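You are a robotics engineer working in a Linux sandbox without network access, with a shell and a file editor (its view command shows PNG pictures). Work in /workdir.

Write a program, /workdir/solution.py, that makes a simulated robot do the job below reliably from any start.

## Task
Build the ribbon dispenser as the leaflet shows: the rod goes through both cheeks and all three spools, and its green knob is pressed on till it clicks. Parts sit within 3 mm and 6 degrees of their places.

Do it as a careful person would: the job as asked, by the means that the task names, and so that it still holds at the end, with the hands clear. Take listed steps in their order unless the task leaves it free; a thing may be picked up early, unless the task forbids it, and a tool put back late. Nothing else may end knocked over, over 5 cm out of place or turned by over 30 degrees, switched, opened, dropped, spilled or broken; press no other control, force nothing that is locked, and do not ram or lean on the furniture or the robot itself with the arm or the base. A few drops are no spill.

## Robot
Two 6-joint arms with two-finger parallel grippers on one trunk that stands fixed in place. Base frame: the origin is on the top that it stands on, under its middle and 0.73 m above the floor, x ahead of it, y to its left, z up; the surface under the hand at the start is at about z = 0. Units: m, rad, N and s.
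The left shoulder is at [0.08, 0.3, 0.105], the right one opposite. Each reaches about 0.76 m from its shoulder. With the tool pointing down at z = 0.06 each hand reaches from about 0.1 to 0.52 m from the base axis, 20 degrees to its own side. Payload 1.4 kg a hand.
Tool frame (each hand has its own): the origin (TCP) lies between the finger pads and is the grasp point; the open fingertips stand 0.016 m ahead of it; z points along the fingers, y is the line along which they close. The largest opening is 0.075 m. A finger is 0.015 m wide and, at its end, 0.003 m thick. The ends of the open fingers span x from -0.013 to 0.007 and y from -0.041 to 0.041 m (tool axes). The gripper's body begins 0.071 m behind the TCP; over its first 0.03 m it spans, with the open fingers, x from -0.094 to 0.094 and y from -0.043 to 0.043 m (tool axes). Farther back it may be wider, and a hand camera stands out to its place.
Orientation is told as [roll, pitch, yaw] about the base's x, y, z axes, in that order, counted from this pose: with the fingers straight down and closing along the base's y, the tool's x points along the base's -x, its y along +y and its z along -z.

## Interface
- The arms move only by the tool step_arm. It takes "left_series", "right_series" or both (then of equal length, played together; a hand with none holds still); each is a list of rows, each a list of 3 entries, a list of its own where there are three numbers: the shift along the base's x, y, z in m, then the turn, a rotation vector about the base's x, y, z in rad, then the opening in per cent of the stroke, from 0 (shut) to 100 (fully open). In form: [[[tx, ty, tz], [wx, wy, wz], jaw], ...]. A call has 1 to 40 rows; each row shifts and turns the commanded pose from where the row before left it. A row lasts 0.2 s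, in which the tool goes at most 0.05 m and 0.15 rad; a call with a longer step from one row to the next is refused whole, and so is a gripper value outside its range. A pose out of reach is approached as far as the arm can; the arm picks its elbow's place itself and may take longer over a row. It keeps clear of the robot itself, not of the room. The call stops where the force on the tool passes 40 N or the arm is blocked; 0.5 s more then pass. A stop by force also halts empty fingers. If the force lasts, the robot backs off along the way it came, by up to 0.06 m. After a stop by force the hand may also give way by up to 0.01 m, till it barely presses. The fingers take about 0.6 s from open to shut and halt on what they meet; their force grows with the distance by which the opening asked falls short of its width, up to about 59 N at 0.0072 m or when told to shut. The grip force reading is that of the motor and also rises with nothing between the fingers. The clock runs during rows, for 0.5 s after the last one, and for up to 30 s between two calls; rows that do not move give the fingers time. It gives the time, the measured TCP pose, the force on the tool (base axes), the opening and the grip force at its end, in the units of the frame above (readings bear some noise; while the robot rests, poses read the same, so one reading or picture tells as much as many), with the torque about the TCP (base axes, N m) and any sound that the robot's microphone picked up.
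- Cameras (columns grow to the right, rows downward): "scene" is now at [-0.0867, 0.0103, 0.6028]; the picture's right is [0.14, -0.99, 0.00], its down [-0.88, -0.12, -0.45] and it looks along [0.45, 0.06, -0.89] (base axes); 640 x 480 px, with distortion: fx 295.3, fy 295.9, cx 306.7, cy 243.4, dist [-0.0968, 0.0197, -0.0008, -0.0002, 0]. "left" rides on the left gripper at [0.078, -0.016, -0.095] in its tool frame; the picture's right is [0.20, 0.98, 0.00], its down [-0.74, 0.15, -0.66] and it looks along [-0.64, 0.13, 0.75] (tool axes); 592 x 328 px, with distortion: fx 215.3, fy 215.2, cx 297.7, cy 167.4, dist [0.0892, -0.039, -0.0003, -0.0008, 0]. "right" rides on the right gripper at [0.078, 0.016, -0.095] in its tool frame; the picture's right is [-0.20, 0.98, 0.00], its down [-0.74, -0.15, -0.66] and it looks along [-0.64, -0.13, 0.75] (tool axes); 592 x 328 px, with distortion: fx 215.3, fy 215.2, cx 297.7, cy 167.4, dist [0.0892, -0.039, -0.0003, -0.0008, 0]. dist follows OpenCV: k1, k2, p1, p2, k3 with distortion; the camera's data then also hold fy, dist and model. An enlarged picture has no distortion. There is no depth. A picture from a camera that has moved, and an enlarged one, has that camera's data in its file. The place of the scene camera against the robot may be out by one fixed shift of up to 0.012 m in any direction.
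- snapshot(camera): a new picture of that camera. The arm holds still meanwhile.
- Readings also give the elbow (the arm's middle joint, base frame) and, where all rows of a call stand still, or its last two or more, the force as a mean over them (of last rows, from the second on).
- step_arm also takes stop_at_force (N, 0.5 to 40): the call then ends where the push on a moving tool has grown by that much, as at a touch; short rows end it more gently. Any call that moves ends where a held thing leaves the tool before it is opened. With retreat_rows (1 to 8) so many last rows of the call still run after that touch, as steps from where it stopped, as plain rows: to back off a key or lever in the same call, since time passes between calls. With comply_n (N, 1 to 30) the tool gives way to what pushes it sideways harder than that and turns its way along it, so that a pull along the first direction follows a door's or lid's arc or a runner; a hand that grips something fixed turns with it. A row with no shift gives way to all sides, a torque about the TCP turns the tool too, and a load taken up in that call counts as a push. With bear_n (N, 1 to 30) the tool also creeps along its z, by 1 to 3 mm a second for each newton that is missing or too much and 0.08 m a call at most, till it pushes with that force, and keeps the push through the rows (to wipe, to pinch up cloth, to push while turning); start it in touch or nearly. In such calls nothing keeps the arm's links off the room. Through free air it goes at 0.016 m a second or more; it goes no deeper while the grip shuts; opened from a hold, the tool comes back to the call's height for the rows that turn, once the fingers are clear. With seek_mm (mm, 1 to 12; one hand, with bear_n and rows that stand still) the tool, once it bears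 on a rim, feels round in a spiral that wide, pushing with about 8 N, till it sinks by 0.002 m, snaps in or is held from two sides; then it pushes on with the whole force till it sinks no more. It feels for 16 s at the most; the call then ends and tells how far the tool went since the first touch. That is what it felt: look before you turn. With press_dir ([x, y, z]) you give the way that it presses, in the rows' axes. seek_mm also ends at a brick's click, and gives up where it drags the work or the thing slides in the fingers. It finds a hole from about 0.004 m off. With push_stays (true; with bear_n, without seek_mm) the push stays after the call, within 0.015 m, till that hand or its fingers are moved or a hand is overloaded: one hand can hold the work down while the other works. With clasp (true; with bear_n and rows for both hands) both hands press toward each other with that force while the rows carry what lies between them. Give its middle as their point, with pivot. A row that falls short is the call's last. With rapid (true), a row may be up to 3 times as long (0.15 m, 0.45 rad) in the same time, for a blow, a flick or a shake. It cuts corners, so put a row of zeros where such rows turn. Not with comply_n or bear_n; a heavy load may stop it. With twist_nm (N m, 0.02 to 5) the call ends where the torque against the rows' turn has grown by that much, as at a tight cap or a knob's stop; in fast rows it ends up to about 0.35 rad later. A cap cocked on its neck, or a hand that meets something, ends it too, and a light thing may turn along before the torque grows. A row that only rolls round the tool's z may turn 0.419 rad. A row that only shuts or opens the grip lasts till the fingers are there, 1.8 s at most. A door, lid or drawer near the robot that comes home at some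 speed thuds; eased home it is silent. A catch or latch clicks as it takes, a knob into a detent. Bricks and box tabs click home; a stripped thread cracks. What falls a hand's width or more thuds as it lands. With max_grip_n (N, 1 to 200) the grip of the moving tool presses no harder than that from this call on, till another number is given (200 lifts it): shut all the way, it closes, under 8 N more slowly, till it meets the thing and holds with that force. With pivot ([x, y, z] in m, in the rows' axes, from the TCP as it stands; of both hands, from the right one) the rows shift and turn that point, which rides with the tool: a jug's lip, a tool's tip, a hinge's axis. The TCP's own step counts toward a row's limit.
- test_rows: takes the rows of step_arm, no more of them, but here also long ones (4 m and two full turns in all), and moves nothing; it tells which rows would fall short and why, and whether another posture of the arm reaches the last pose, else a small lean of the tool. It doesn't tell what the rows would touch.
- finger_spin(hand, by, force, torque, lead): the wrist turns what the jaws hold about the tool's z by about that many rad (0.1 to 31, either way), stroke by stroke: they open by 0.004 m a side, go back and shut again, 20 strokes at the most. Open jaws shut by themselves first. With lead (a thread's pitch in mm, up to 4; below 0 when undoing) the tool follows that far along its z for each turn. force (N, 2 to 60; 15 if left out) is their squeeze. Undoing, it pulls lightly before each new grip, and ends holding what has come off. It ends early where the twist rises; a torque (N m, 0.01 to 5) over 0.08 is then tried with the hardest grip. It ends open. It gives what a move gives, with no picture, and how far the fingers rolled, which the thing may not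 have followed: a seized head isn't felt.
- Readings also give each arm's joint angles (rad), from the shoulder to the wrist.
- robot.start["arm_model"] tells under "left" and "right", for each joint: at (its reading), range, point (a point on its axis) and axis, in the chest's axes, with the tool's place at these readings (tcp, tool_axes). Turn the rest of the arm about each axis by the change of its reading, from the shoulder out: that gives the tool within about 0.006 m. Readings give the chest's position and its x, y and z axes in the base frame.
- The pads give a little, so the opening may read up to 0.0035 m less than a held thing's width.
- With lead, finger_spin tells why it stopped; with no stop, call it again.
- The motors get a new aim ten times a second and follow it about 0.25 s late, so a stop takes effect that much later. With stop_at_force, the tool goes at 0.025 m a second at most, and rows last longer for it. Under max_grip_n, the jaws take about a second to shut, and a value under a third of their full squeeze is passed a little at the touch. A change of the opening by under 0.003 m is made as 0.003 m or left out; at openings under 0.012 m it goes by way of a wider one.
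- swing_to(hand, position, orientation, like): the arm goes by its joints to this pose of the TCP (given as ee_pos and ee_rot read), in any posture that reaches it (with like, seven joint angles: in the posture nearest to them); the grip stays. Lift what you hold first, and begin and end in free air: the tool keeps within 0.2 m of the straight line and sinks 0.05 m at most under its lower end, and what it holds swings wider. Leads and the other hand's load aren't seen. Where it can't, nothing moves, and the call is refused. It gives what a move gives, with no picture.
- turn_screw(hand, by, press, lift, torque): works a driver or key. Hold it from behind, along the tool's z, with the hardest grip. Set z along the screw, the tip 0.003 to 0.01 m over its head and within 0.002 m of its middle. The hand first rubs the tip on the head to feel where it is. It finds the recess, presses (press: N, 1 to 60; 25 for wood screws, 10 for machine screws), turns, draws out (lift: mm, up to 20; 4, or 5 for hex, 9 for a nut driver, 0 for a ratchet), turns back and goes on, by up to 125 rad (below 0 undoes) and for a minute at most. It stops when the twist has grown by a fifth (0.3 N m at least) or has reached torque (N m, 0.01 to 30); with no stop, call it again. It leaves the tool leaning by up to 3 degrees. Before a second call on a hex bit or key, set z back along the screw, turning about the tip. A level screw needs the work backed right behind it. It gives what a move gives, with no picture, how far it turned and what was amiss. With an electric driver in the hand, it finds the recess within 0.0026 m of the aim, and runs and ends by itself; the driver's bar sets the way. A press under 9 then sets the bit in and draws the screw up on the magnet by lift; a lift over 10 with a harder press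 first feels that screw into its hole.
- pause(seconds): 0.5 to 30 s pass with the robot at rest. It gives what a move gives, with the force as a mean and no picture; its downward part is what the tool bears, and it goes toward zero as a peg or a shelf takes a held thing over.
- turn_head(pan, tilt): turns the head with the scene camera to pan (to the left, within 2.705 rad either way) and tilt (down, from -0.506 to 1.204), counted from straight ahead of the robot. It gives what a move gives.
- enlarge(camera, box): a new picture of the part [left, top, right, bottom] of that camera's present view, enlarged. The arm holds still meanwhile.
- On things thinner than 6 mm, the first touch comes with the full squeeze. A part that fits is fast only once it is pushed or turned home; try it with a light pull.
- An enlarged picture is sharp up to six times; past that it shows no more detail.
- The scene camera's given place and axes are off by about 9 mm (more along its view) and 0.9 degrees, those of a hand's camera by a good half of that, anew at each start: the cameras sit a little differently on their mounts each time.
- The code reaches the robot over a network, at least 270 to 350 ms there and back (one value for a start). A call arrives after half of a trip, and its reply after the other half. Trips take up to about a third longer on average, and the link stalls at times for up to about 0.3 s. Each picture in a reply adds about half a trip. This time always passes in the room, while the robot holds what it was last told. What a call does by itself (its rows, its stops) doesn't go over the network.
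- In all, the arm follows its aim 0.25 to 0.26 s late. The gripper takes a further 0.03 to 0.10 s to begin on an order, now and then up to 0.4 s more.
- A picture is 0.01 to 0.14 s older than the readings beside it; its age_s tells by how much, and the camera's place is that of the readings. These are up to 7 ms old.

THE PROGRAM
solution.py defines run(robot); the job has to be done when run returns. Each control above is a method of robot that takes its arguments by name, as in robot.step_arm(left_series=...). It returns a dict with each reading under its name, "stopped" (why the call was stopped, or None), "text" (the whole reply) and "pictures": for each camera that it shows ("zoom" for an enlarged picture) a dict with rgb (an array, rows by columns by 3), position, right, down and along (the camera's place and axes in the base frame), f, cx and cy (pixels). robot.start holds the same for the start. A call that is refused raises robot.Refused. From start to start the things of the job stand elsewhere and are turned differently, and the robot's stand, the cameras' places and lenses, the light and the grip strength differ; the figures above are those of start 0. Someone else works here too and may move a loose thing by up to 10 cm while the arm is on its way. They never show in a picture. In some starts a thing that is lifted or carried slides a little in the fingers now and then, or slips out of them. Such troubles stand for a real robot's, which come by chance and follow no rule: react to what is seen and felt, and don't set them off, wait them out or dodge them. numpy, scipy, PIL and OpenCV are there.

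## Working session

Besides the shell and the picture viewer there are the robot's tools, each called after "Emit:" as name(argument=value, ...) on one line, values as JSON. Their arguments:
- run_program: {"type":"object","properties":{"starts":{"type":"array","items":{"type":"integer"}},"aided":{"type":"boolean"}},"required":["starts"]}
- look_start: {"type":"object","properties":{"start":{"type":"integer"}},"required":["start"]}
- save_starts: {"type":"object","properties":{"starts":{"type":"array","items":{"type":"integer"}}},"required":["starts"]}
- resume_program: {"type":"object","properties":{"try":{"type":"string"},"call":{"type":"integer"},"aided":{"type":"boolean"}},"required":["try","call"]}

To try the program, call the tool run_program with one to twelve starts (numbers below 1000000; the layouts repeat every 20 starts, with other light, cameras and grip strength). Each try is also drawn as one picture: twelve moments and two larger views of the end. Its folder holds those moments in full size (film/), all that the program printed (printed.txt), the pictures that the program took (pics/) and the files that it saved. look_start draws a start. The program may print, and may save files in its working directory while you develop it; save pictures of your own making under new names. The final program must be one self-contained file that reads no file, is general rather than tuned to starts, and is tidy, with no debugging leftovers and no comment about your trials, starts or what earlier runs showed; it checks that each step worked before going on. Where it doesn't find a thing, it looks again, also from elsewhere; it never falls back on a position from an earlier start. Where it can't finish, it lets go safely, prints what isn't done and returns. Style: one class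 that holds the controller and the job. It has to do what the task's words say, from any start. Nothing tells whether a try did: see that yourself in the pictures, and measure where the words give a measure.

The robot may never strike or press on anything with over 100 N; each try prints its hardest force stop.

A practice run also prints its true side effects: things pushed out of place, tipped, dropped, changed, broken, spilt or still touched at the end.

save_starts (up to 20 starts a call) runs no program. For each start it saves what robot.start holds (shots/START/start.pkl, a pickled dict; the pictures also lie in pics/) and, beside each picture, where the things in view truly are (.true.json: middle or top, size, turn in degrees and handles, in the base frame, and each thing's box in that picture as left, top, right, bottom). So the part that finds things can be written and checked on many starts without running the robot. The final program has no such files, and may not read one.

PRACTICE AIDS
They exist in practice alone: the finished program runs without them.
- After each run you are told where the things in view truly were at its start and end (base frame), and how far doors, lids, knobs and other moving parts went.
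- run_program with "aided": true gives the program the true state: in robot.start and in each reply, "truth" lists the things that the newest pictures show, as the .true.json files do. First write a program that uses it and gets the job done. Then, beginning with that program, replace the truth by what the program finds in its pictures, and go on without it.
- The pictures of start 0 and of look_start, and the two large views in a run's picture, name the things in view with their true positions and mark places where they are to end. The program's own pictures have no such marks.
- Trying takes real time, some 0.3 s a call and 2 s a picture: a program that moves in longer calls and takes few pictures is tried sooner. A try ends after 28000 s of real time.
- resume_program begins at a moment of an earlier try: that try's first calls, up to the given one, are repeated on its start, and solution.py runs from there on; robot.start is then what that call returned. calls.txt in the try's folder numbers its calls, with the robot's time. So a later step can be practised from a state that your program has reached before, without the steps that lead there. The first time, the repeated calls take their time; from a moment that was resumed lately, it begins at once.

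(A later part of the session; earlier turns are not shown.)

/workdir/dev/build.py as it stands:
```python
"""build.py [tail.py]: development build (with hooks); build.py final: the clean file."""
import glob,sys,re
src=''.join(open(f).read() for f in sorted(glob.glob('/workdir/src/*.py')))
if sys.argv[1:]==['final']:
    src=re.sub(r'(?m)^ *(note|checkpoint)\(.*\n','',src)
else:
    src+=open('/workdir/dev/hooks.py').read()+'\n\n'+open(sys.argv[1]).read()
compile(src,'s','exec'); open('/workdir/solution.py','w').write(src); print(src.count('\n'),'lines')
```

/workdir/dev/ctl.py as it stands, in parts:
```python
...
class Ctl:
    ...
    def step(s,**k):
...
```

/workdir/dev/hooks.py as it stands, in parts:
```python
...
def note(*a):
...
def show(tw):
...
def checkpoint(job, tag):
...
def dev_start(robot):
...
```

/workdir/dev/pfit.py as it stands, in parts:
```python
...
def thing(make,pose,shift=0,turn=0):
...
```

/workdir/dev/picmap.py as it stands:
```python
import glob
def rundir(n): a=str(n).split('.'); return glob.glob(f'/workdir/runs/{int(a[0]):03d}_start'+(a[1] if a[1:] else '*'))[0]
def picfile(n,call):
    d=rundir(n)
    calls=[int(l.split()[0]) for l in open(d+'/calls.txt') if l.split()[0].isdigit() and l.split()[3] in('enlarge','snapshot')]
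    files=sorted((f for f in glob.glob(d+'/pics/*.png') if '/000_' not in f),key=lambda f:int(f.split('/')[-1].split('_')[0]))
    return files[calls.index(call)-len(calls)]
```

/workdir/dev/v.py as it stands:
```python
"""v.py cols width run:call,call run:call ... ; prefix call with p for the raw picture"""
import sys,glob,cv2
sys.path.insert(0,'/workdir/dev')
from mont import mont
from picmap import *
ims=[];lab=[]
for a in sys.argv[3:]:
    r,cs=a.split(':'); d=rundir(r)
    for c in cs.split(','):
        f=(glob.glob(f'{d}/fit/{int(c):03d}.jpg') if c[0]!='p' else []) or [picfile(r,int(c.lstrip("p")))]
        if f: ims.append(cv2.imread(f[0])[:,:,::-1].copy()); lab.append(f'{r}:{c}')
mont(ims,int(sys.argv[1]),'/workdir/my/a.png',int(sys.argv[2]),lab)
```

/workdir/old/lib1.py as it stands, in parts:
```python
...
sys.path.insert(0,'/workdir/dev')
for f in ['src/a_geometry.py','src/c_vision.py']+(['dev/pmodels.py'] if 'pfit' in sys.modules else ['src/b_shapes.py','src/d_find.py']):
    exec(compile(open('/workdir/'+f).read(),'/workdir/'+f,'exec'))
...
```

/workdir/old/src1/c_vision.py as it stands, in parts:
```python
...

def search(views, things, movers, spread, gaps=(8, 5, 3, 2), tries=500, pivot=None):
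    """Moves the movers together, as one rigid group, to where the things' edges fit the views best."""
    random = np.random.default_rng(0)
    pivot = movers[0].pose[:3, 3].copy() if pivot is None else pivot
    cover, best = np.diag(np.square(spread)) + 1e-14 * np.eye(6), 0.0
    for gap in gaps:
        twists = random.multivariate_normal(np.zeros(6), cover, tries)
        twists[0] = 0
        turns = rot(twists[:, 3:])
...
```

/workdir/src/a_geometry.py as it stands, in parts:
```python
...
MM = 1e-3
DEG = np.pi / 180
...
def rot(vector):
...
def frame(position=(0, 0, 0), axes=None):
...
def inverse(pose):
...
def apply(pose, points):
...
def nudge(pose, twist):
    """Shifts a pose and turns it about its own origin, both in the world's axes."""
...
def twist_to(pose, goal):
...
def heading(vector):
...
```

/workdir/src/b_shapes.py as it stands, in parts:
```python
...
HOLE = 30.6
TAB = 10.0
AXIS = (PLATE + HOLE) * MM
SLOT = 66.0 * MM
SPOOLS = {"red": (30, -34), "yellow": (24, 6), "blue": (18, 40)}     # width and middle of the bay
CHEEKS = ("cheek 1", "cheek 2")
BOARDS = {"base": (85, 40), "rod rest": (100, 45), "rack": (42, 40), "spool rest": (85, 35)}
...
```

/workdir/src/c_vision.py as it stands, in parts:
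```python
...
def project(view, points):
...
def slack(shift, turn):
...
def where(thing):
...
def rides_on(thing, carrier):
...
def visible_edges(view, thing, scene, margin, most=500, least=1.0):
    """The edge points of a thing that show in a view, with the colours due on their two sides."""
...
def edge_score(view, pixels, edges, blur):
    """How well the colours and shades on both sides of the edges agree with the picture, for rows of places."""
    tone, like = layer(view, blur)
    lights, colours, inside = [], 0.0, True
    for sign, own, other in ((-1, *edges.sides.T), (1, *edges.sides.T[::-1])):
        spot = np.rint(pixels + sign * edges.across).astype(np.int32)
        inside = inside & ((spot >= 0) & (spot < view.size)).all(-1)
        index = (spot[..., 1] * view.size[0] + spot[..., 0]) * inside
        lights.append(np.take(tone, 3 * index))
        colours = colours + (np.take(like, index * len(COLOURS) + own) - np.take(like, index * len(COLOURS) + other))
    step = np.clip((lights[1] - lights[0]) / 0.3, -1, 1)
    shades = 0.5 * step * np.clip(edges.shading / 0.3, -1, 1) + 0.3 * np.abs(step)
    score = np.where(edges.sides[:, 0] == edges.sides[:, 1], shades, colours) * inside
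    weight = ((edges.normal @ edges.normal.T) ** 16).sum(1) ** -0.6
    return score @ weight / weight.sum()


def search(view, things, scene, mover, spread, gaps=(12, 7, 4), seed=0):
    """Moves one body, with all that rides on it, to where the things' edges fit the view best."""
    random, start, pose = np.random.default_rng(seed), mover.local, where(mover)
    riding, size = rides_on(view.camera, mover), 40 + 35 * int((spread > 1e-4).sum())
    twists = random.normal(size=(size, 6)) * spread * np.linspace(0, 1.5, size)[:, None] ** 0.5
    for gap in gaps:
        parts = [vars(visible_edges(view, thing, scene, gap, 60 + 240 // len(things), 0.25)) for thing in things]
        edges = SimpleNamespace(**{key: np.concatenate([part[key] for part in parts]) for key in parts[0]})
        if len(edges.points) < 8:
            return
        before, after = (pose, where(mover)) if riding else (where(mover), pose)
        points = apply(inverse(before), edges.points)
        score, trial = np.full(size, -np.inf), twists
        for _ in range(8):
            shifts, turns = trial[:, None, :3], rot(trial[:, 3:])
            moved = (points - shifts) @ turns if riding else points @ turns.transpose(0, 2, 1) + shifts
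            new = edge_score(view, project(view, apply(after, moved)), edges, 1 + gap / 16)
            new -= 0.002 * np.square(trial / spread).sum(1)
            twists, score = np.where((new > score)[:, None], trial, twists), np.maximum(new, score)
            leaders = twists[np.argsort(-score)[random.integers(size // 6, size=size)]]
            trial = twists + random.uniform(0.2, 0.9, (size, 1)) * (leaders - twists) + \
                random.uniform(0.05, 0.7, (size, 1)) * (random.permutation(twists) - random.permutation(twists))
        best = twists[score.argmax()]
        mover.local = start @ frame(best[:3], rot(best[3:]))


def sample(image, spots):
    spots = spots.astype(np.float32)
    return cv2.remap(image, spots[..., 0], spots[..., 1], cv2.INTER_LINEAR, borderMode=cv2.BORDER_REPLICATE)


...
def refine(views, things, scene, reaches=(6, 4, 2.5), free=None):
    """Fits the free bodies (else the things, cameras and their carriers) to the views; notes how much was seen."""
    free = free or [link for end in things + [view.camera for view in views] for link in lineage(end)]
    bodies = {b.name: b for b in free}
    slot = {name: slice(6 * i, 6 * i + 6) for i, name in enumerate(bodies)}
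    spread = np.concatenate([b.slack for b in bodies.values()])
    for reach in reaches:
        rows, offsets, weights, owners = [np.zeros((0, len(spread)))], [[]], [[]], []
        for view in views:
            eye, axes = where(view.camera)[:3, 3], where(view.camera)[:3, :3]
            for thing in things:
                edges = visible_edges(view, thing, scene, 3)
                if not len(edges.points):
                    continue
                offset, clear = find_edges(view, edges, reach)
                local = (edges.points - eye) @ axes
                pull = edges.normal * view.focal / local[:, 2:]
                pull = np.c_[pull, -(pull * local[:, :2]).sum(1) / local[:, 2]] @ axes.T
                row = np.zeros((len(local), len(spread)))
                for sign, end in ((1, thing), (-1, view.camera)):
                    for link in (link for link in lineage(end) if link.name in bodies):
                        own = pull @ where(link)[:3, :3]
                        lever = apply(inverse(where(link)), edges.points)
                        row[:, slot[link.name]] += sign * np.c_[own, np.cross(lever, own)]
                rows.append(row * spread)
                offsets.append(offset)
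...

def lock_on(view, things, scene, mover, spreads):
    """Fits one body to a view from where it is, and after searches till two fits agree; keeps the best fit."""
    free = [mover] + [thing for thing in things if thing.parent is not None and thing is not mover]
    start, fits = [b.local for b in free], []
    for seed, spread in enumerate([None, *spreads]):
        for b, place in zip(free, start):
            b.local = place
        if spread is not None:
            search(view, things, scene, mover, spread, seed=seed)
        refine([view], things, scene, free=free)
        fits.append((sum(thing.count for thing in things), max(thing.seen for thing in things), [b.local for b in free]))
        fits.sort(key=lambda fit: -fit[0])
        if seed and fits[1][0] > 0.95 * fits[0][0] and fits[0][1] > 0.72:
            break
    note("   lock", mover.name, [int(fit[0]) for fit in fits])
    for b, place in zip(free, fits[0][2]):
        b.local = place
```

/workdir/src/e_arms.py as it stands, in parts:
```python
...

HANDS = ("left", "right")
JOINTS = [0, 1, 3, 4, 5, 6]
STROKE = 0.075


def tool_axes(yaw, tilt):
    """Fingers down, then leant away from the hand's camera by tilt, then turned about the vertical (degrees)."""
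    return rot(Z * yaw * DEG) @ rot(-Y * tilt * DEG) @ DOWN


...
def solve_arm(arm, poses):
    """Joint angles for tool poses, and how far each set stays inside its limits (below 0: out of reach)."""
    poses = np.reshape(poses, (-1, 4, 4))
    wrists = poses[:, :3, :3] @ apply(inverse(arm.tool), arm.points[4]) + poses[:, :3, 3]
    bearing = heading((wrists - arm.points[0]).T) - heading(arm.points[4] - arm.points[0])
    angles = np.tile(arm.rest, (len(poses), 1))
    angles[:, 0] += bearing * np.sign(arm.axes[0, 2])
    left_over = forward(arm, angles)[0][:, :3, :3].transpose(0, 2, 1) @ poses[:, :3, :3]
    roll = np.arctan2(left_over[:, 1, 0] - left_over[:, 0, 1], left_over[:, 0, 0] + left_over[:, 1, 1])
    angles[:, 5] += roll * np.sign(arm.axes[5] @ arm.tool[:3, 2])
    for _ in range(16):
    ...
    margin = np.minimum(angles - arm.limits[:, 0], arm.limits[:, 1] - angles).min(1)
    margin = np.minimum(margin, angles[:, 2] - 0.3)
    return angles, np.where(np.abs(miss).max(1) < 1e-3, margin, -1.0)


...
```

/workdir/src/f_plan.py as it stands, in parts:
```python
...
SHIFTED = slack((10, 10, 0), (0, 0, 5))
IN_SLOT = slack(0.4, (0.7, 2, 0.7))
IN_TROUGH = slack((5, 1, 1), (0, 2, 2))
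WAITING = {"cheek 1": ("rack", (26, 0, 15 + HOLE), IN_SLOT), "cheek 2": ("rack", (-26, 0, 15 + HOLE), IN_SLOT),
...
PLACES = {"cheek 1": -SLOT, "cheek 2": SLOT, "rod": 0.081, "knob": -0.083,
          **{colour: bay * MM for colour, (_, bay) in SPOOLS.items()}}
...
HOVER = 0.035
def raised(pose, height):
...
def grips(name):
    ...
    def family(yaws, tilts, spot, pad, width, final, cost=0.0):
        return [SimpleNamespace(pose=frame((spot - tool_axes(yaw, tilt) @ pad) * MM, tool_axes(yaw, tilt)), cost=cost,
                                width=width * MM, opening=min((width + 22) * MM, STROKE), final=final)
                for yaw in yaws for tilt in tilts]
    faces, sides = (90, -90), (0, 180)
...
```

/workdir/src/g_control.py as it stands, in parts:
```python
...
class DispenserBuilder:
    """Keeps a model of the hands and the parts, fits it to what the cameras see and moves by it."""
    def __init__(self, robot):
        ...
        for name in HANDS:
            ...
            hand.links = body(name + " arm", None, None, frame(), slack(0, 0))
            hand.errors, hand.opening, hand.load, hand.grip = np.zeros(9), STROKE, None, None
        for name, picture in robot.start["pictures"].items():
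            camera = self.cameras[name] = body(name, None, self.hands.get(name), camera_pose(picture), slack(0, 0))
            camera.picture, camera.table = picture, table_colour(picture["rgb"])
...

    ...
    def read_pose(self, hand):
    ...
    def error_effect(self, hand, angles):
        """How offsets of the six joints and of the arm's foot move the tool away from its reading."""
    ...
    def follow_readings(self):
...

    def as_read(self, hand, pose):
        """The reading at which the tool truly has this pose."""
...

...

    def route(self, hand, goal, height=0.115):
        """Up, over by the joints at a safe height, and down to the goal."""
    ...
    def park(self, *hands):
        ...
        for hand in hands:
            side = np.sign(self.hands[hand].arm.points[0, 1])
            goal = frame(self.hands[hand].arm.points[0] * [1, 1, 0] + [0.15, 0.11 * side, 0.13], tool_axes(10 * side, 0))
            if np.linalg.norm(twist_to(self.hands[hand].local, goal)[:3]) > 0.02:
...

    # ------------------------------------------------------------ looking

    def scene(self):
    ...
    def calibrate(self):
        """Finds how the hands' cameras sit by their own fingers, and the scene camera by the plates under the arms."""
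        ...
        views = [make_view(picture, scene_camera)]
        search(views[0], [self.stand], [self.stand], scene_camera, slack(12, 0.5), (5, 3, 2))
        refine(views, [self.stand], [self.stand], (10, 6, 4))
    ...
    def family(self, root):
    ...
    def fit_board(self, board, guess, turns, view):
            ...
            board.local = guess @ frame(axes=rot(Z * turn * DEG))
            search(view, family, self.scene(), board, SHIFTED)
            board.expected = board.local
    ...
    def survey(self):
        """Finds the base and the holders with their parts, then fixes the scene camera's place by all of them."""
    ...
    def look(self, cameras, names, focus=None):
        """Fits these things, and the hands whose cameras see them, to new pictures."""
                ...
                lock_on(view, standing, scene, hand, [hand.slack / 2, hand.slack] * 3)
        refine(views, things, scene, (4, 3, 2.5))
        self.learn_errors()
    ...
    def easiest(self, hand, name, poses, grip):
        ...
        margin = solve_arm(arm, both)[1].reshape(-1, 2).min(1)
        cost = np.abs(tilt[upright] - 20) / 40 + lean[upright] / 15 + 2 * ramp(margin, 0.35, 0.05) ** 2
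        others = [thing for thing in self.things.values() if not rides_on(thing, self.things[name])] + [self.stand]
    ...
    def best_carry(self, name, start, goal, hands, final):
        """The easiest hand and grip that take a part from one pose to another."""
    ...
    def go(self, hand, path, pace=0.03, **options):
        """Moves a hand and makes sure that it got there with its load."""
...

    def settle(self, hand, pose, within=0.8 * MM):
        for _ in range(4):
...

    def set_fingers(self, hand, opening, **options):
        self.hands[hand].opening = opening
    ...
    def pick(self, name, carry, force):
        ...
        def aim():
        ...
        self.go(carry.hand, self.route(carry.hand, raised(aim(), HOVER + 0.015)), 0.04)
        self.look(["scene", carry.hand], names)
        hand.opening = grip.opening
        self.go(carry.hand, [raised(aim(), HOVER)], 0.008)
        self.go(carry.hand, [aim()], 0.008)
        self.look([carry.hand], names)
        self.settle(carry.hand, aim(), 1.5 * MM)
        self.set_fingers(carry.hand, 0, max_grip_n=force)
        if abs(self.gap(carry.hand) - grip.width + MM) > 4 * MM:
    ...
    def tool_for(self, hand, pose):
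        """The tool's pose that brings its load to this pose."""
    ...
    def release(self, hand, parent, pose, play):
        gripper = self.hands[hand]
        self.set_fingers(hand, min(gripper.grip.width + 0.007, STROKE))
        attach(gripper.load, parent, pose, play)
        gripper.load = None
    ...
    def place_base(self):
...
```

```bash
cd /workdir && python3 - <<'EOF'
s=open('src/c_vision.py').read()
a=s.index('def search('); b=s.index('def sample(')
s=s[:a]+'''def search(views, things, scene, mover, spread, gaps=(12, 7, 4), seed=0):
    """Moves one body, with all that rides on it, to where the things' edges fit the views best."""
    random, start, pose = np.random.default_rng(seed), mover.local, where(mover)
    riding, size = rides_on(views[0].camera, mover), 40 + 35 * int((spread > 1e-4).sum())
    twists = random.normal(size=(size, 6)) * spread * np.linspace(0, 1.5, size)[:, None] ** 0.5
    for gap in gaps:
        before, after = (pose, where(mover)) if riding else (where(mover), pose)
        outlines = []
        for view in views:
            parts = [vars(visible_edges(view, thing, scene, gap, 60 + 240 // len(things), 0.25)) for thing in things]
            outlines.append(SimpleNamespace(**{key: np.concatenate([part[key] for part in parts]) for key in parts[0]}))
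        score, trial = np.full(size, -np.inf), twists
        for _ in range(8):
            shifts, turns = trial[:, None, :3], rot(trial[:, 3:])
            new = -0.002 * np.square(trial / spread).sum(1)
            for view, edges in zip(views, outlines):
                points = apply(inverse(before), edges.points)
                moved = (points - shifts) @ turns if riding else points @ turns.transpose(0, 2, 1) + shifts
                new += edge_score(view, project(view, apply(after, moved)), edges, 1 + gap / 16)
            twists, score = np.where((new > score)[:, None], trial, twists), np.maximum(new, score)
            leaders = twists[np.argsort(-score)[random.integers(size // 6, size=size)]]
            trial = twists + random.uniform(0.2, 0.9, (size, 1)) * (leaders - twists) + \\
                random.uniform(0.05, 0.7, (size, 1)) * (random.permutation(twists) - random.permutation(twists))
        best = twists[score.argmax()]
        mover.local = start @ frame(best[:3], rot(best[3:]))


'''+s[b:]
s=s.replace("return score @ weight / weight.sum()","return score @ weight / (weight.sum() + 4)")
s=s.replace("def lock_on(view, things","def lock_on(views, things").replace("search(view, things, scene, mover, spread, seed=seed)","search(views, things, scene, mover, spread, seed=seed)").replace("refine([view], things, scene, free=free)","refine(views, things, scene, free=free)").replace("Fits one body to a view from","Fits one body to the views from")
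open('src/c_vision.py','w').write(s)

s=open('src/g_control.py').read()
s=s.replace("search(views[0],","search(views,").replace("search(view, family","search([view], family")
s=s.replace('''STROKE, None, None
''','''STROKE, None, None
            hand.command, hand.sag, hand.side = hand.local, np.zeros(6), np.sign(hand.local[1, 3])
''',1)
a=s.index('    def as_read'); b=s.index('    def route')
s=s[:a]+'''    def command_for(self, hand, pose):
        """The command at which the tool truly comes to rest in this pose."""
        angles, margin = solve_arm(self.hands[hand].arm, pose)
        error = self.error_effect(hand, angles[0] if margin[0] > -0.3 else self.angles(hand)) @ self.hands[hand].errors
        return nudge(pose, -error - self.hands[hand].sag)

    def commands(self, hand, path, pace, shake):
        """Commands that lead through these poses at pace metres a row; a fading shake frees the joints' friction."""
        poses = [self.hands[hand].command]
        for goal in path:
            last = poses[-1]
            twist = twist_to(last, self.command_for(hand, goal))
            count = 1 + int(max(np.linalg.norm(twist[:3]) / pace, np.linalg.norm(twist[3:]) / min(0.14, 12 * pace)))
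            poses += [nudge(last, twist * (k + 1) / count) for k in range(count)]
        if shake:
            poses += poses[-1:] * 5
            quiver = self.error_effect(hand, self.angles(hand))[:, :6] @ [1, 1, -1, 1, 1, 1] * shake
            sizes = [(-1) ** k * min(k, 1, (len(poses) - 1 - k) / 5) for k in range(len(poses))]
            poses = [nudge(pose, size * quiver) for pose, size in zip(poses, sizes)]
        return poses

    def move(self, paths, pace=0.03, shake=0.0, **options):
        """Leads one hand or both along their paths; tells whether they went all the way."""
        series = {}
        for name, path in paths.items():
            hand, poses = self.hands[name], self.commands(name, path, pace, shake)
            steps = [twist_to(*pair).tolist() for pair in zip(poses, poses[1:] or poses)]
            series[name + "_series"] = [[step[:3], step[3:], float(100 * hand.opening / STROKE)] for step in steps]
            hand.command = poses[-1]
        length = max(map(len, series.values()))
        for rows in series.values():
            rows += [[[0, 0, 0], [0, 0, 0], rows[-1][2]]] * (length - len(rows))
        for first in range(0, length, 40):
            self.reading = self.robot.step_arm(**{key: rows[first:first + 40] for key, rows in series.items()}, **options)
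            short = self.reading["stopped"] or "out of reach" in self.reading["text"]
            if short:
                for name in paths:
                    self.hands[name].command = self.read_pose(name)
                break
        self.follow_readings()
        return not short

'''+s[b:]
s=s.replace('''            side = np.sign(self.hands[hand].arm.points[0, 1])
''','''            side = self.hands[hand].side
''')
s=s.replace('''    # ------------------------------------------------------------ looking
''','''    def watch(self, hand):
        """Brings a free hand to where its camera looks along the base from that hand's end."""
        gripper, middle = self.hands[hand], where(self.things["base"])[:3, 3]
        spot = np.array([max(middle[0], 0.27), middle[1] + 0.21 * gripper.side, 0.115])
        goal = frame(spot, tool_axes(heading(middle - spot) / DEG, 25))
        gripper.opening = STROKE
        if np.linalg.norm(twist_to(gripper.local, goal)[:3]) > 0.03:
            self.go(hand, self.route(hand, goal), 0.04)

    # ------------------------------------------------------------ looking
''')
a=s.index('        for view in views:\n            hand = view.camera.parent'); b=s.index('        refine(views, things, scene, (4, 3, 2.5))')
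s=s[:a]+'''        for view in views:
            hand = view.camera.parent
            if hand is None:
                lock_on([view], standing, scene, root, [SHIFTED] * 2)
            else:
                lock_on([view], standing, scene, hand, [hand.slack / 2, hand.slack] * 3)
        for load in held:
            lock_on(views, [load], scene, load, [load.slack, 2.5 * load.slack] * 2)
            load.expected = load.local
'''+s[b:]
a=s.index('    def settle'); b=s.index('    def set_fingers')
s=s[:a]+'''    def settle(self, hand, pose):
        """Brings a hand to rest in free air and learns how far from its command it hangs."""
        self.go(hand, [pose], 0.006, shake=0.014)
        self.hands[hand].sag = twist_to(self.hands[hand].command, self.read_pose(hand))
        note("   sag", show(self.hands[hand].sag), "miss", show(twist_to(pose, self.hands[hand].local)))

'''+s[b:]
s=s.replace('''        self.look(["scene", carry.hand], names)
        hand.opening = grip.opening
        self.go(carry.hand, [raised(aim(), HOVER)], 0.008)
        self.go(carry.hand, [aim()], 0.008)
        self.look([carry.hand], names)
        self.settle(carry.hand, aim(), 1.5 * MM)
''','''        self.settle(carry.hand, raised(aim(), HOVER + 0.015))
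        self.look(["scene", carry.hand], names)
        hand.opening = grip.opening
        self.go(carry.hand, [raised(aim(), HOVER), aim()], 0.006)
        self.look([carry.hand], names)
        self.go(carry.hand, [aim()], 0.006, shake=0.009)
''')
s=s.replace('''        gripper = self.hands[hand]
        self.set_fingers(hand, min(''','''        gripper = self.hands[hand]
        self.move({hand: [gripper.local]}, 0.004)
        self.set_fingers(hand, min(''')
s=s.replace("np.abs(tilt[upright] - 20) / 40","np.abs(tilt[upright] - grip.tilt) / 40")
s+='''
    def lower_cheek(self, hand, seat):
        """Sets one corner of the tab into the slot, feeling across for it, then rights the cheek and pushes it home."""
        goal, corner = where(self.things["base"]) @ seat, frame(np.array([0, 20, -HOLE - TAB]) * MM)
        outward = np.sign(seat[0, 3] * seat[0, 0])

        def poses(*stops):
            return [self.tool_for(hand, goal @ corner @ frame(np.array([x * outward, y, z]) * MM, rot(-X * lean * DEG))
                                  @ inverse(corner)) for x, y, z, lean in stops]

        self.go(hand, poses((1.5, -3, 28, 7), (1, -3, 12, 7), (0.5, -3, 6.5, 7)), 0.003, shake=0.008)
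        for reach in (3, 5, 7):
            note("   corner", show(twist_to(frame(), inverse(goal @ corner) @ where(self.hands[hand].load) @ corner)))
            if (inverse(goal @ corner) @ where(self.hands[hand].load) @ corner)[2, 3] < 8 * MM:
                break
            self.go(hand, poses((-reach, -3, 6, 7), (reach, -3, 6, 7), (0, -3, 5.5, 7)), 0.0007, shake=0.008)
        self.go(hand, poses((0, 0, 3, 7), (0, 5, 3, 5), (0, 4, 0, 0), (0, -3, -3, -1), (0, 0, -3, 0)), 0.0012, shake=0.008)
'''
open('src/g_control.py','w').write(s)
s=open('src/f_plan.py').read()
s=s.replace("final=final)\n","final=final,\n                                tilt=35 * (final and name in (\"rod\", \"knob\")))\n")
open('src/f_plan.py','w').write(s)
s=open('src/e_arms.py').read()
s=s.replace("margin = np.minimum(margin, angles[:, 2] - 0.3)","margin = np.min([margin, angles[:, 2] - 0.3, angles[:, 1] + 0.78], 0)")
open('src/e_arms.py','w').write(s)
EOF
cat > dev/r_a.py <<'EOF'
def run(robot):
    job = DispenserBuilder(dev_start(robot))
    job.calibrate()
    job.survey()
    job.place_base()
    checkpoint(job, "base")
    base = job.things["base"]
    name = "cheek 2"
    seat = frame((-SLOT, 0, AXIS))
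    carry = job.best_carry(name, where(job.things[name]), where(base) @ seat, HANDS, True)
    seat = job.seat = inverse(where(base)) @ carry.goal
    h = carry.hand; o = HANDS[h == "left"]
    job.watch(o)
    job.pick(name, carry, 40)
    job.go(h, [raised(job.hands[h].local, 0.02)], 0.005)
    job.go(h, job.route(h, job.tool_for(h, raised(where(base) @ seat, 0.04)), 0.135))
    checkpoint(job, "hover")
    rng = np.random.default_rng(1)
    for k in range(6):
        job.settle(h, job.tool_for(h, raised(where(base) @ seat, 0.035)))
        job.look(HANDS, [name, "base"])
        off = rng.uniform(-1, 1, 6) * slack((2, 2, .5), 1.5) * (k > 1)
        note("OFF", show(off), "held", show(twist_to(inverse(carry.grip.pose), job.things[name].local)))
        job.lower_cheek(h, seat @ frame(off[:3], rot(off[3:])))
        note("END", show(twist_to(where(base) @ seat, where(job.things[name]))))
        job.go(h, [raised(job.hands[h].local, 0.03)], 0.004, shake=.008)
EOF
python3 dev/build.py dev/r_a.py; cat > dev/l.sh <<'EOF'
#!/bin/bash
# l.sh [dir-glob] [egrep pattern] [width]
d=$(ls -d /workdir/runs/${1:-*}* | tail -1); grep -E "${2:-.}" $d/log.txt | cut -c1-${3:-200}; grep -A30 Traceback $d/printed.txt | tail -8
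EOF
chmod +x dev/l.sh
```

```text
1346 lines
```

Emit:
run_program(starts=[32], aided=true)

```text
start 32: the program ran to its end; ended at 220 s after 78 calls; force stops 0; side effects: rb cheek0 is still touched; picture: runs/015_start32/film.png
truly, at the start (base frame, m): dispenser base middle [0.254, 0.055, 0.018], turned 64.0 degrees; red ribbon spool middle [0.395, 0.176, 0.036], turned 86.0 degrees; yellow ribbon spool middle [0.404, 0.291, 0.036], turned 86.0 degrees; blue ribbon spool middle [0.4, 0.236, 0.036], turned 86.0 degrees; dispenser cheek middle [0.261, 0.217, 0.037], turned 26.0 degrees; dispenser cheek middle [0.308, 0.239, 0.037], turned 26.0 degrees; dispenser rod middle [0.318, -0.201, 0.023], turned -97.0 degrees; end knob middle [0.284, -0.12, 0.022], turned 86.0 degrees; spool rest middle [0.399, 0.232, 0.009], turned -94.0 degrees; letter l type block middle [0.386, 0.414, 0.012], turned -84.0 degrees; slotted rack middle [0.285, 0.228, 0.008], turned -64.0 degrees; lock wedge middle [0.296, 0.424, 0.011], turned -86.0 degrees; rod rest middle [0.294, -0.193, 0.012], turned -101.0 degrees; letter a type block middle [0.373, 0.486, 0.012], turned -80.0 degrees; letter t type block middle [0.293, 0.495, 0.012], turned -105.0 degrees; dispenser leaflet middle [0.588, 0.099, 0.133], turned -99.0 degrees
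truly, at the end (base frame, m): dispenser base middle [0.222, 0.021, 0.018], turned -89.0 degrees; red ribbon spool middle [0.395, 0.176, 0.036], turned 86.0 degrees; yellow ribbon spool middle [0.404, 0.291, 0.036], turned 86.0 degrees; blue ribbon spool middle [0.4, 0.236, 0.036], turned 86.0 degrees; dispenser cheek middle [0.221, 0.088, 0.068], turned 91.0 degrees; dispenser cheek middle [0.309, 0.24, 0.037], turned 26.0 degrees; dispenser rod middle [0.318, -0.201, 0.023], turned -97.0 degrees; end knob middle [0.284, -0.12, 0.022], turned 86.0 degrees; rod rest middle [0.294, -0.193, 0.012], turned -101.0 degrees; slotted rack middle [0.286, 0.229, 0.008], turned -64.0 degrees; spool rest middle [0.399, 0.232, 0.009], turned -94.0 degrees; lock wedge middle [0.296, 0.424, 0.011], turned -86.0 degrees; dispenser leaflet middle [0.588, 0.099, 0.133], turned -99.0 degrees; letter l type block middle [0.386, 0.414, 0.012], turned -84.0 degrees; letter t type block middle [0.293, 0.495, 0.012], turned -105.0 degrees; letter a type block middle [0.373, 0.486, 0.012], turned -80.0 degrees
```

```bash
cd /workdir && dev/l.sh 015 "OFF|END|corner|fit.*left.*right|CHECK|STOP"
```

```text
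[27 49] CHECKPOINT base
[38 78] CHECKPOINT hover
[41 80]   fit ['left40', 'right41'] cheek 2:0.57,0.87/241 err(-2.1 -0.6 0.8 y0.2) base:0.93,0.86/893 err(-1.3 -0.1 -0.5 y0.8)
[41 80] OFF (0.0 0.0 -0.0 | 0.0 -0.0 -0.0) held (-0.4 -0.1 -0.6 | -0.3 0.6 0.2)
[42 87]    corner (-0.6 -1.2 6.7 | -6.3 0.2 -0.0)
[43 94] END (0.4 -0.0 0.7 | 0.0 -0.6 -0.0)
[47 100]   fit ['left46', 'right47'] cheek 2:0.68,0.81/247 err(-2.3 -0.3 0.7 y0.4) base:0.88,0.88/875 err(-1.2 -1.1 -0.5 y1.6)
[47 100] OFF (0.0 -0.0 0.0 | -0.0 0.0 0.0) held (-0.7 -0.1 -0.8 | -0.1 0.9 -0.0)
[48 106]    corner (-1.6 -1.7 6.3 | -6.4 0.2 -0.1)
[49 113] END (0.1 0.2 0.3 | -0.1 -0.4 -0.3)
[53 119]   fit ['left52', 'right53'] cheek 2:0.64,0.86/249 err(-2.7 -1.3 0.7 y1.6) base:0.87,0.88/872 err(-2.0 -0.9 -0.5 y1.5)
[53 119] OFF (-0.7 1.2 -0.2 | -0.1 -1.1 -0.3) held (-0.8 -0.1 -0.8 | -0.0 0.5 -0.1)
[54 125]    corner (-0.2 -2.8 6.6 | -6.6 0.3 0.0)
[55 132] END (-0.6 -0.0 0.4 | -1.1 0.0 -0.4)
[59 138]   fit ['left58', 'right59'] cheek 2:0.67,0.72/229 err(-3.4 -1.1 0.5 y0.7) base:0.85,0.87/859 err(-2.0 -0.9 -0.5 y1.4)
[59 138] OFF (-1.2 -1.0 0.3 | -0.7 -0.0 1.4) held (-0.5 -0.1 -0.7 | -0.1 0.1 -0.1)
[60 145]    corner (-0.7 -1.8 9.5 | -6.1 0.1 -0.3)
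[61 151]    corner (-0.2 -1.7 9.4 | -6.3 0.0 0.1)
[62 159]    corner (0.1 -1.5 9.2 | -6.3 0.1 -0.0)
[65 178] END (-2.3 0.1 9.3 | -0.7 -0.0 1.2)
[69 184]   fit ['left68', 'right69'] cheek 2:0.68,0.81/246 err(-3.9 -1.5 0.9 y1.3) base:0.85,0.88/867 err(-2.0 -1.0 -0.5 y1.5)
[69 184] OFF (1.8 0.9 0.0 | -0.7 -1.0 1.4) held (-0.5 -0.2 -0.7 | -0.2 0.1 0.1)
[70 190]    corner (-3.2 -3.0 7.9 | -6.9 0.6 -0.3)
[71 197] END (0.5 0.5 0.4 | -0.4 0.4 0.9)
[75 203]   fit ['left74', 'right75'] cheek 2:0.66,0.82/245 err(-3.6 -0.9 0.5 y1.5) base:0.90,0.87/884 err(-2.9 -1.0 -0.5 y1.7)
[75 203] OFF (0.1 -1.5 0.1 | 0.8 0.3 1.3) held (-0.8 -0.1 -0.8 | -0.2 0.5 0.0)
[76 209]    corner (-0.1 -0.9 7.7 | -6.2 -0.0 -0.4)
[77 216] END (-0.9 -0.4 1.4 | 0.3 -1.5 0.7)
```

```bash
cd /workdir && python3 dev/v.py 2 600 15:40,41; dev/l.sh 015 "sag|hand " | head -24
```

```text
[14 23]    sag (-0.1 -0.2 -0.7 | 0.1 -0.1 0.0) miss (-0.1 -0.2 -0.7 | 0.1 -0.1 0.0)
[16 23]    lock left hand [483, 483, 107]
[16 23]    hand left (2.8 16.0 -5.6 | 3.8 2.6 -3.1) error (2.8 16.0 -5.6 | 3.8 2.6 -3.1) [0.764, 0.096, 1.878, 1.168, 1.574, 1.881]
[18 28]    lock left hand [472, 470]
[18 28]    hand left (0.1 1.5 -0.7 | 0.5 0.5 -0.0) error (2.9 18.0 -8.1 | 4.6 2.7 -3.1) [0.801, 0.096, 2.058, 0.904, 1.562, 1.974]
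[30 62]    sag (-0.7 0.3 -0.1 | -0.0 0.0 0.3) miss (-0.2 1.1 -0.5 | 0.4 -0.4 0.3)
[32 62]    lock left hand [473, 472, 123]
[32 62]    hand left (-0.9 -8.2 -2.6 | -0.2 0.0 0.1) error (2.8 7.6 -1.9 | 3.7 3.7 -3.0) [0.548, -0.152, 2.016, 1.185, 1.562, -0.511]
[34 67]    lock left hand [423, 422]
[34 67]    hand left (1.0 0.1 0.1 | 0.1 -0.3 0.0) error (2.2 8.3 -2.0 | 3.7 3.5 -3.0) [0.517, -0.127, 2.176, 1.0, 1.555, -0.557]
[39 80]    sag (-0.7 0.4 -0.0 | 0.0 -0.0 -0.0) miss (0.2 -0.0 -1.2 | 0.2 -0.4 -0.2)
[41 80]    lock left hand [455, 454, 323]
[41 80]    lock right hand [434, 434, 94]
[41 80]    hand left (0.8 6.9 2.1 | -0.3 0.6 0.9) error (4.9 16.6 -4.2 | 4.2 2.8 -2.2) [0.838, 0.01, 1.897, 1.15, 1.555, 0.902]
[41 80]    hand right (-1.1 -2.4 3.1 | 2.6 4.6 -2.1) error (-1.1 -2.4 3.1 | 2.6 4.6 -2.1) [0.349, -0.171, 2.011, 1.248, 1.14, -1.442]
[45 100]    sag (-0.3 -0.6 0.7 | -0.0 -0.1 0.2) miss (1.2 -0.9 -1.1 | 0.3 -0.5 0.3)
[47 100]    lock left hand [440, 439]
[47 100]    lock right hand [435, 431]
[47 100]    hand left (-0.6 0.6 -0.5 | -0.1 0.1 0.1) error (4.8 17.5 -5.2 | 4.3 2.7 -2.0) [0.871, 0.014, 1.901, 1.126, 1.574, 0.949]
[47 100]    hand right (-0.0 -0.1 -0.4 | 0.1 0.1 0.1) error (-1.1 -2.5 2.7 | 2.7 4.7 -2.0) [0.349, -0.171, 2.011, 1.248, 1.14, -1.442]
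[51 119]    sag (0.5 1.2 0.7 | 0.1 -0.2 0.2) miss (1.6 1.9 -1.9 | 0.4 -0.6 -0.0)
[53 119]    lock left hand [432, 431]
[53 119]    lock right hand [437, 436]
[53 119]    hand left (-1.5 -1.3 0.4 | 0.0 -0.0 -0.1) error (3.3 16.2 -4.7 | 4.4 2.7 -2.1) [0.873, 0.012, 1.901, 1.127, 1.583, 0.935]
```

View /workdir/my/a.png

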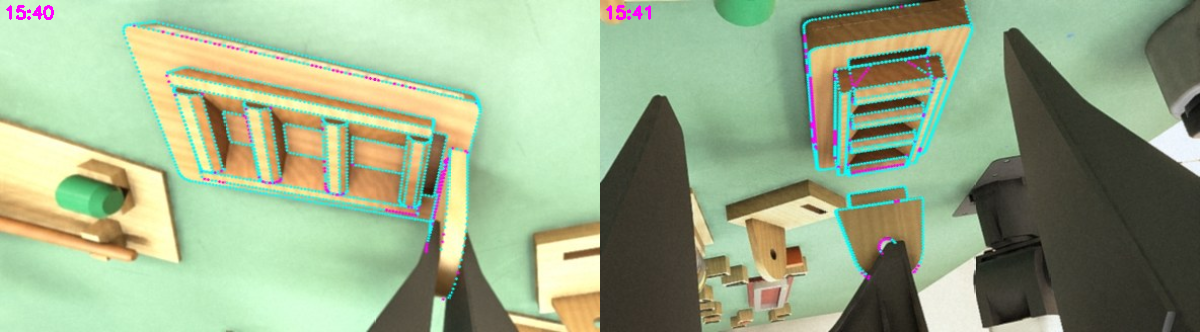

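```bash
cd /workdir && python3 - <<'EOF'
s=open('src/g_control.py').read()
a=s.index('    def lower_cheek')
s=s[:a]+'''    def fitted(self):
        return [thing.name for thing in self.family(self.things["base"])]

    def in_base(self, name):
        return inverse(where(self.things["base"])) @ where(self.things[name])

    def fetch(self, name, seat, hands):
        """Picks a part up in a grip that suits this pose in the base's frame; gives the hand and the pose."""
        base = self.things["base"]
        carry = self.best_carry(name, where(self.things[name]), where(base) @ seat, hands, True)
        if carry.cost == np.inf:
            raise RuntimeError(f"the {name} is out of reach")
        note("carry", name, carry.hand, carry.cost)
        seat = inverse(where(base)) @ carry.goal
        self.park(other_hand(carry.hand))
        self.pick(name, carry, 200 if name in ("rod", "knob") else 40)
        self.go(carry.hand, [raised(self.hands[carry.hand].local, 0.02)], 0.005)
        return carry.hand, seat

    def lower_cheek(self, hand, seat):
        """Sets one corner of the tab into the slot, feeling across for it, then rights the cheek and pushes it home."""
        corner = frame(np.array([0, 20, -HOLE - TAB]) * MM)
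        goal, outward = where(self.things["base"]) @ seat @ corner, np.sign(seat[0, 3] * seat[0, 0])

        def poses(*stops):
            return [self.tool_for(hand, goal @ frame(np.array([x * outward, y, z]) * MM, rot(-X * lean * DEG))
                                  @ inverse(corner)) for x, y, z, lean in stops]

        self.go(hand, poses((1.5, -3, 28, 7)), 0.005)
        for across in (0.5, -1.2, 2, -2.5):
            self.go(hand, poses((across, -3, 14, 7), (across, -3, 6, 7)), 0.002, shake=0.008)
            note("   corner", show(twist_to(frame(), inverse(goal) @ where(self.hands[hand].load) @ corner)))
            if (inverse(goal) @ where(self.hands[hand].load) @ corner)[2, 3] < 8.3 * MM:
                break
        self.go(hand, poses((0, 0, 3, 7), (0, 4, 3, 5), (0, 3, 0, 0), (0, -2, -3, -1), (0, 0, -3, 0)), 0.0015, shake=0.008)

    def fit_part(self, name, place):
        """Sets a cheek into its slot or a spool into its bay."""
        base = self.things["base"]
        hand, seat = self.fetch(name, frame((place, 0, AXIS)), HANDS)
        self.go(hand, self.route(hand, self.tool_for(hand, raised(where(base) @ seat, HOVER + 0.005)), 0.14))
        self.watch(other_hand(hand))
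        for _ in range(5):
            self.settle(hand, self.tool_for(hand, raised(where(base) @ seat, HOVER)))
            self.look(CAMERAS, [*self.fitted(), name])
            if name in CHEEKS:
                self.lower_cheek(hand, seat)
            else:
                path = [self.tool_for(hand, raised(where(base) @ seat, up * MM)) for up in (25, -2.5)]
                self.go(hand, path, 0.003, shake=0.008)
            self.go(hand, [self.hands[hand].local], 0.004)
            self.look(CAMERAS, [*self.fitted(), name])
            miss = twist_to(seat, self.in_base(name))
            note("SEAT", name, show(miss))
            if np.linalg.norm(miss[:3]) < 3 * MM and miss[2] < 1.5 * MM:
                self.release(hand, base, where(base) @ seat, IN_SLOT if name in CHEEKS else IN_BAY)
                return
        raise RuntimeError(f"the {name} does not go into its place")

    def rod_at(self, tip):
        """The right tool's pose that holds the rod on the dispenser's axis with its tip at this x (mm)."""
        held = self.hands["right"]
        return self.tool_for("right", where(self.things["base"]) @ frame((tip * MM + ROD, 0, AXIS), held.roll))

    def thread_rod(self):
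        base, names = self.things["base"], [*self.fitted(), "rod"]
        _, seat = self.fetch("rod", frame((0.088 + ROD, 0, AXIS)), ["right"])
        self.hands["right"].roll = seat[:3, :3]
        self.go("right", self.route("right", self.rod_at(100), 0.09))
        self.watch("left")
        checkpoint(self, "rod held")
        for tip in (92, 80, 76, 55, -52, -80, -82):
            if tip > 70:
                self.settle("right", self.rod_at(tip))
            else:
                self.go("right", [self.rod_at(tip)], 0.003, shake=0.008)
            self.look(CAMERAS, names)
            note("TIP", tip, apply(self.in_base("rod"), -ROD * X) / MM - [0, 0, AXIS / MM], self.in_base("rod")[:3, 0] / DEG, base.local[:2, 3] / MM)
        checkpoint(self, "rod in")
'''
open('src/g_control.py','w').write(s)
s=open('src/e_arms.py').read()
s=s.replace('''HANDS = ("left", "right")
''','''HANDS = ("left", "right")
CAMERAS = ("scene", *HANDS)
''').replace('''def tool_axes''','''def other_hand(hand):
    return HANDS[hand == "left"]


def tool_axes''')
open('src/e_arms.py','w').write(s)
s=open('src/b_shapes.py').read()
s=s.replace("SLOT = 66.0 * MM\n","SLOT = 66.0 * MM\nROD = 163.0 * MM     # from the middle of the head to the tip\n")
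open('src/b_shapes.py','w').write(s)
s=open('src/f_plan.py').read()
s=s.replace("IN_TROUGH = ","IN_BAY = slack(0.5, (0, 1, 1))\nIN_TROUGH = ",1)
open('src/f_plan.py','w').write(s)
EOF
cat > dev/r_a.py <<'EOF'
def run(robot):
    job = DispenserBuilder(dev_start(robot))
    job.calibrate()
    job.survey()
    job.place_base()
    for name in (*CHEEKS, *SPOOLS):
        checkpoint(job, name)
        job.fit_part(name, PLACES[name])
    checkpoint(job, "rod")
    job.thread_rod()
EOF
python3 dev/build.py dev/r_a.py
```

```text
1400 lines
```

Emit:
run_program(starts=[32], aided=true)

```text
start 32: the program crashed; ended at 309 s after 134 calls; force stops 0; side effects: rb cheek0 is still touched; picture: runs/016_start32/film.png
truly, at the start (base frame, m): dispenser base middle [0.254, 0.055, 0.018], turned 64.0 degrees; red ribbon spool middle [0.395, 0.176, 0.036], turned 86.0 degrees; yellow ribbon spool middle [0.404, 0.291, 0.036], turned 86.0 degrees; blue ribbon spool middle [0.4, 0.236, 0.036], turned 86.0 degrees; dispenser cheek middle [0.261, 0.217, 0.037], turned 26.0 degrees; dispenser cheek middle [0.308, 0.239, 0.037], turned 26.0 degrees; dispenser rod middle [0.318, -0.201, 0.023], turned -97.0 degrees; end knob middle [0.284, -0.12, 0.022], turned 86.0 degrees; spool rest middle [0.399, 0.232, 0.009], turned -94.0 degrees; letter l type block middle [0.386, 0.414, 0.012], turned -84.0 degrees; slotted rack middle [0.285, 0.228, 0.008], turned -64.0 degrees; lock wedge middle [0.296, 0.424, 0.011], turned -86.0 degrees; rod rest middle [0.294, -0.193, 0.012], turned -101.0 degrees; letter a type block middle [0.373, 0.486, 0.012], turned -80.0 degrees; letter t type block middle [0.293, 0.495, 0.012], turned -105.0 degrees; dispenser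 leaflet middle [0.588, 0.099, 0.133], turned -99.0 degrees
truly, at the end (base frame, m): dispenser base middle [0.221, 0.024, 0.018], turned -89.0 degrees; red ribbon spool middle [0.395, 0.176, 0.036], turned 86.0 degrees; yellow ribbon spool middle [0.404, 0.291, 0.036], turned 86.0 degrees; blue ribbon spool middle [0.4, 0.236, 0.036], turned 86.0 degrees; dispenser cheek middle [0.228, -0.041, 0.051], turned 91.0 degrees; dispenser cheek middle [0.22, 0.089, 0.04], turned 91.0 degrees; dispenser rod middle [0.318, -0.201, 0.023], turned -97.0 degrees; end knob middle [0.284, -0.12, 0.022], turned 86.0 degrees; rod rest middle [0.294, -0.193, 0.012], turned -101.0 degrees; slotted rack middle [0.285, 0.228, 0.008], turned -63.0 degrees; spool rest middle [0.399, 0.232, 0.009], turned -94.0 degrees; dispenser leaflet middle [0.588, 0.099, 0.133], turned -99.0 degrees
Traceback (most recent call last):
  File "solution.py", line 1398, in run
    job.fit_part(name, PLACES[name])
    ~~~~~~~~~~~~^^^^^^^^^^^^^^^^^^^^
  File "solution.py", line 1225, in fit_part
    raise RuntimeError(f"the {name} does not go into its place")
RuntimeError: the cheek 2 does not go into its place
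```

```bash
cd /workdir && dev/l.sh 016 "TIP|SEAT|corner|carry|CHECK|STOP"
```

```text
[27 50] CHECKPOINT cheek 1
[27 50] carry cheek 1 left 0.04373303332344867
[44 91]    corner (-0.2 -0.8 7.9 | -6.5 0.4 -0.1)
[49 97] SEAT cheek 1 (0.0 -0.0 -0.5 | -0.3 -0.1 0.4)
[52 104] CHECKPOINT cheek 2
[52 104] carry cheek 2 left 0.8879853837488461
[70 147]    corner (-0.4 3.6 9.2 | -6.8 -1.7 -0.2)
[71 151]    corner (-0.5 3.3 13.9 | -6.8 -2.3 -0.4)
[72 154]    corner (-0.3 3.0 10.0 | -7.0 -1.8 -0.2)
[73 158]    corner (-0.5 4.3 13.9 | -6.7 -2.5 -0.3)
[78 166] SEAT cheek 2 (-2.2 12.6 11.9 | 0.8 -4.3 -1.0)
[84 182]    corner (0.1 2.0 10.0 | -7.0 -1.6 0.1)
[85 186]    corner (0.0 2.5 14.1 | -6.8 -2.2 0.1)
[86 190]    corner (0.9 3.0 9.8 | -7.1 -1.8 0.2)
[87 194]    corner (-0.5 4.0 14.1 | -6.8 -2.8 0.3)
[92 201] SEAT cheek 2 (-2.5 11.1 11.2 | 0.6 -4.6 -0.5)
[98 218]    corner (-0.3 2.7 8.8 | -7.0 -1.6 0.7)
[99 222]    corner (-1.4 4.1 9.2 | -6.7 -1.9 0.7)
[100 225]    corner (-0.2 3.3 10.3 | -7.1 -1.8 0.6)
[101 229]    corner (-0.9 4.5 14.2 | -6.8 -2.7 0.6)
[106 237] SEAT cheek 2 (-2.3 9.8 11.9 | 0.1 -4.0 -0.3)
[112 253]    corner (-0.5 1.9 8.9 | -6.9 -1.6 0.7)
[113 257]    corner (-0.2 2.5 13.6 | -6.6 -2.2 0.6)
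[114 261]    corner (1.0 3.2 9.7 | -7.1 -1.9 0.5)
[115 265]    corner (-0.4 4.1 13.7 | -6.7 -2.8 0.8)
[120 272] SEAT cheek 2 (-2.2 12.5 10.2 | 1.1 -3.9 -0.4)
[126 289]    corner (-0.7 1.1 8.6 | -7.3 -1.4 1.2)
[127 293]    corner (-0.9 1.0 8.5 | -7.3 -1.7 1.2)
[128 296]    corner (0.2 1.9 8.6 | -7.4 -1.7 1.0)
[129 300]    corner (-1.0 3.0 8.5 | -7.3 -2.1 0.9)
[134 308] SEAT cheek 2 (-1.9 6.9 10.3 | -0.9 -4.4 -1.4)
  File "solution.py", line 1398, in run
    job.fit_part(name, PLACES[name])
    ~~~~~~~~~~~~^^^^^^^^^^^^^^^^^^^^
  File "solution.py", line 1225, in fit_part
    raise RuntimeError(f"the {name} does not go into its place")
RuntimeError: the cheek 2 does not go into its place
```

```bash
cd /workdir && dev/l.sh 016 "^\[(6[3-9]|7[0-8]) " 230 | grep -v lock; python3 dev/v.py 3 560 16:67,68,69,76,77,78
```

```text
[63 130]   step 19  l [208.8 -56.5 119.2] F[ 0.9 -0.4  0.4] g7.7/39 
[64 135]   step 20  r [ 274.8 -187.7  112.5] F[-0.8 -0.2 -0.9] g74.9/0 
[65 137]   step 6  l [208.7 -56.4 112. ] F[-1.1  0.   0. ] g7.7/39 
[65 137]    sag (0.6 -1.1 -1.3 | 0.0 0.0 -0.1) miss (0.5 -0.6 -0.6 | 0.2 -0.4 0.3)
[68 137]   fit ['scene66', 'left67', 'right68'] base:0.98,0.87,0.90/1375 err(-0.8 0.0 -0.5 y-0.2) cheek 1:0.94,0.96,0.80/265 err(-1.4 0.0 -0.2 y0.2) cheek 2:0.68,0.64,0.75/303 err(-0.4 -0.3 -0.1 y-0.2)
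[68 137]    hand left (2.5 9.9 5.2 | 0.5 0.1 -0.3) error (9.7 20.8 -9.6 | 5.9 1.3 -3.3) [1.134, 0.353, 1.445, 1.183, 1.717, 1.185]
[68 137]    hand right (-0.3 0.6 -0.1 | -0.0 -0.0 0.0) error (-5.5 -2.5 1.2 | 2.5 4.8 -2.8) [0.415, -0.201, 2.039, 1.189, 1.216, -1.438]
[69 142]   step 4  l [209.  -67.5 101.7] F[-0.6  0.7 -0.7] g7.7/40 
[70 147]   step 18  l [215.3 -63.9  85.3] F[-0.2 -1.7  0. ] g7.7/40 
[70 147]    corner (-0.4 3.6 9.2 | -6.8 -1.7 -0.2)
[71 151]   step 15  l [215.  -63.   90.1] F[ 0.5 -1.3  1.6] g7.7/40 
[71 151]    corner (-0.5 3.3 13.9 | -6.8 -2.3 -0.4)
[72 154]   step 15  l [214.8 -63.9  86.1] F[-1.   0.8 -0.1] g7.7/40 
[72 154]    corner (-0.3 3.0 10.0 | -7.0 -1.8 -0.2)
[73 158]   step 15  l [215.9 -62.8  90.1] F[0.4 0.2 1.6] g7.7/39 
[73 158]    corner (-0.5 4.3 13.9 | -6.7 -2.5 -0.3)
[74 164]   step 25  l [212.  -64.2  83.7] F[0.3 0.7 3.5] g7.7/39 
[75 166]   step 4  l [218.3 -62.   86.8] F[ 0.2 -3.4  0.2] g7.7/39 
[78 166]   fit ['scene76', 'left77', 'right78'] base:0.99,0.89,0.88/1369 err(-0.7 0.5 -0.5 y-0.1) cheek 1:0.93,0.88,0.59/236 err(-1.5 0.4 -0.4 y0.4) cheek 2:0.87,0.67,0.76/336 err(-1.1 0.1 -0.0 y-0.1)
[78 166]    hand left (-0.7 -0.2 -0.1 | -0.1 0.2 -0.3) error (8.6 21.1 -11.5 | 5.9 1.3 -3.5) [1.108, 0.309, 1.618, 0.963, 1.691, 1.152]
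[78 166]    hand right (-1.0 -0.2 0.8 | -0.1 -0.4 -0.1) error (-6.5 -2.7 2.0 | 2.4 4.4 -2.9) [0.414, -0.201, 2.039, 1.189, 1.216, -1.438]
[78 166] SEAT cheek 2 (-2.2 12.6 11.9 | 0.8 -4.3 -1.0)
  File "solution.py", line 1398, in run
    job.fit_part(name, PLACES[name])
    ~~~~~~~~~~~~^^^^^^^^^^^^^^^^^^^^
  File "solution.py", line 1225, in fit_part
    raise RuntimeError(f"the {name} does not go into its place")
RuntimeError: the cheek 2 does not go into its placeTraceback (most recent call last):
  File "/workdir/dev/v.py", line 10, in <module>
    f=(glob.glob(f'{d}/fit/{int(c):03d}.jpg') if c[0]!='p' else []) or [picfile(r,int(c.lstrip("p")))]
                                                                        ~~~~~~~^^^^^^^^^^^^^^^^^^^^^^
  File "/workdir/dev/picmap.py", line 7, in picfile
    return files[calls.index(call)-len(calls)]
                 ~~~~~~~~~~~^^^^^^
ValueError: 69 is not in list
```

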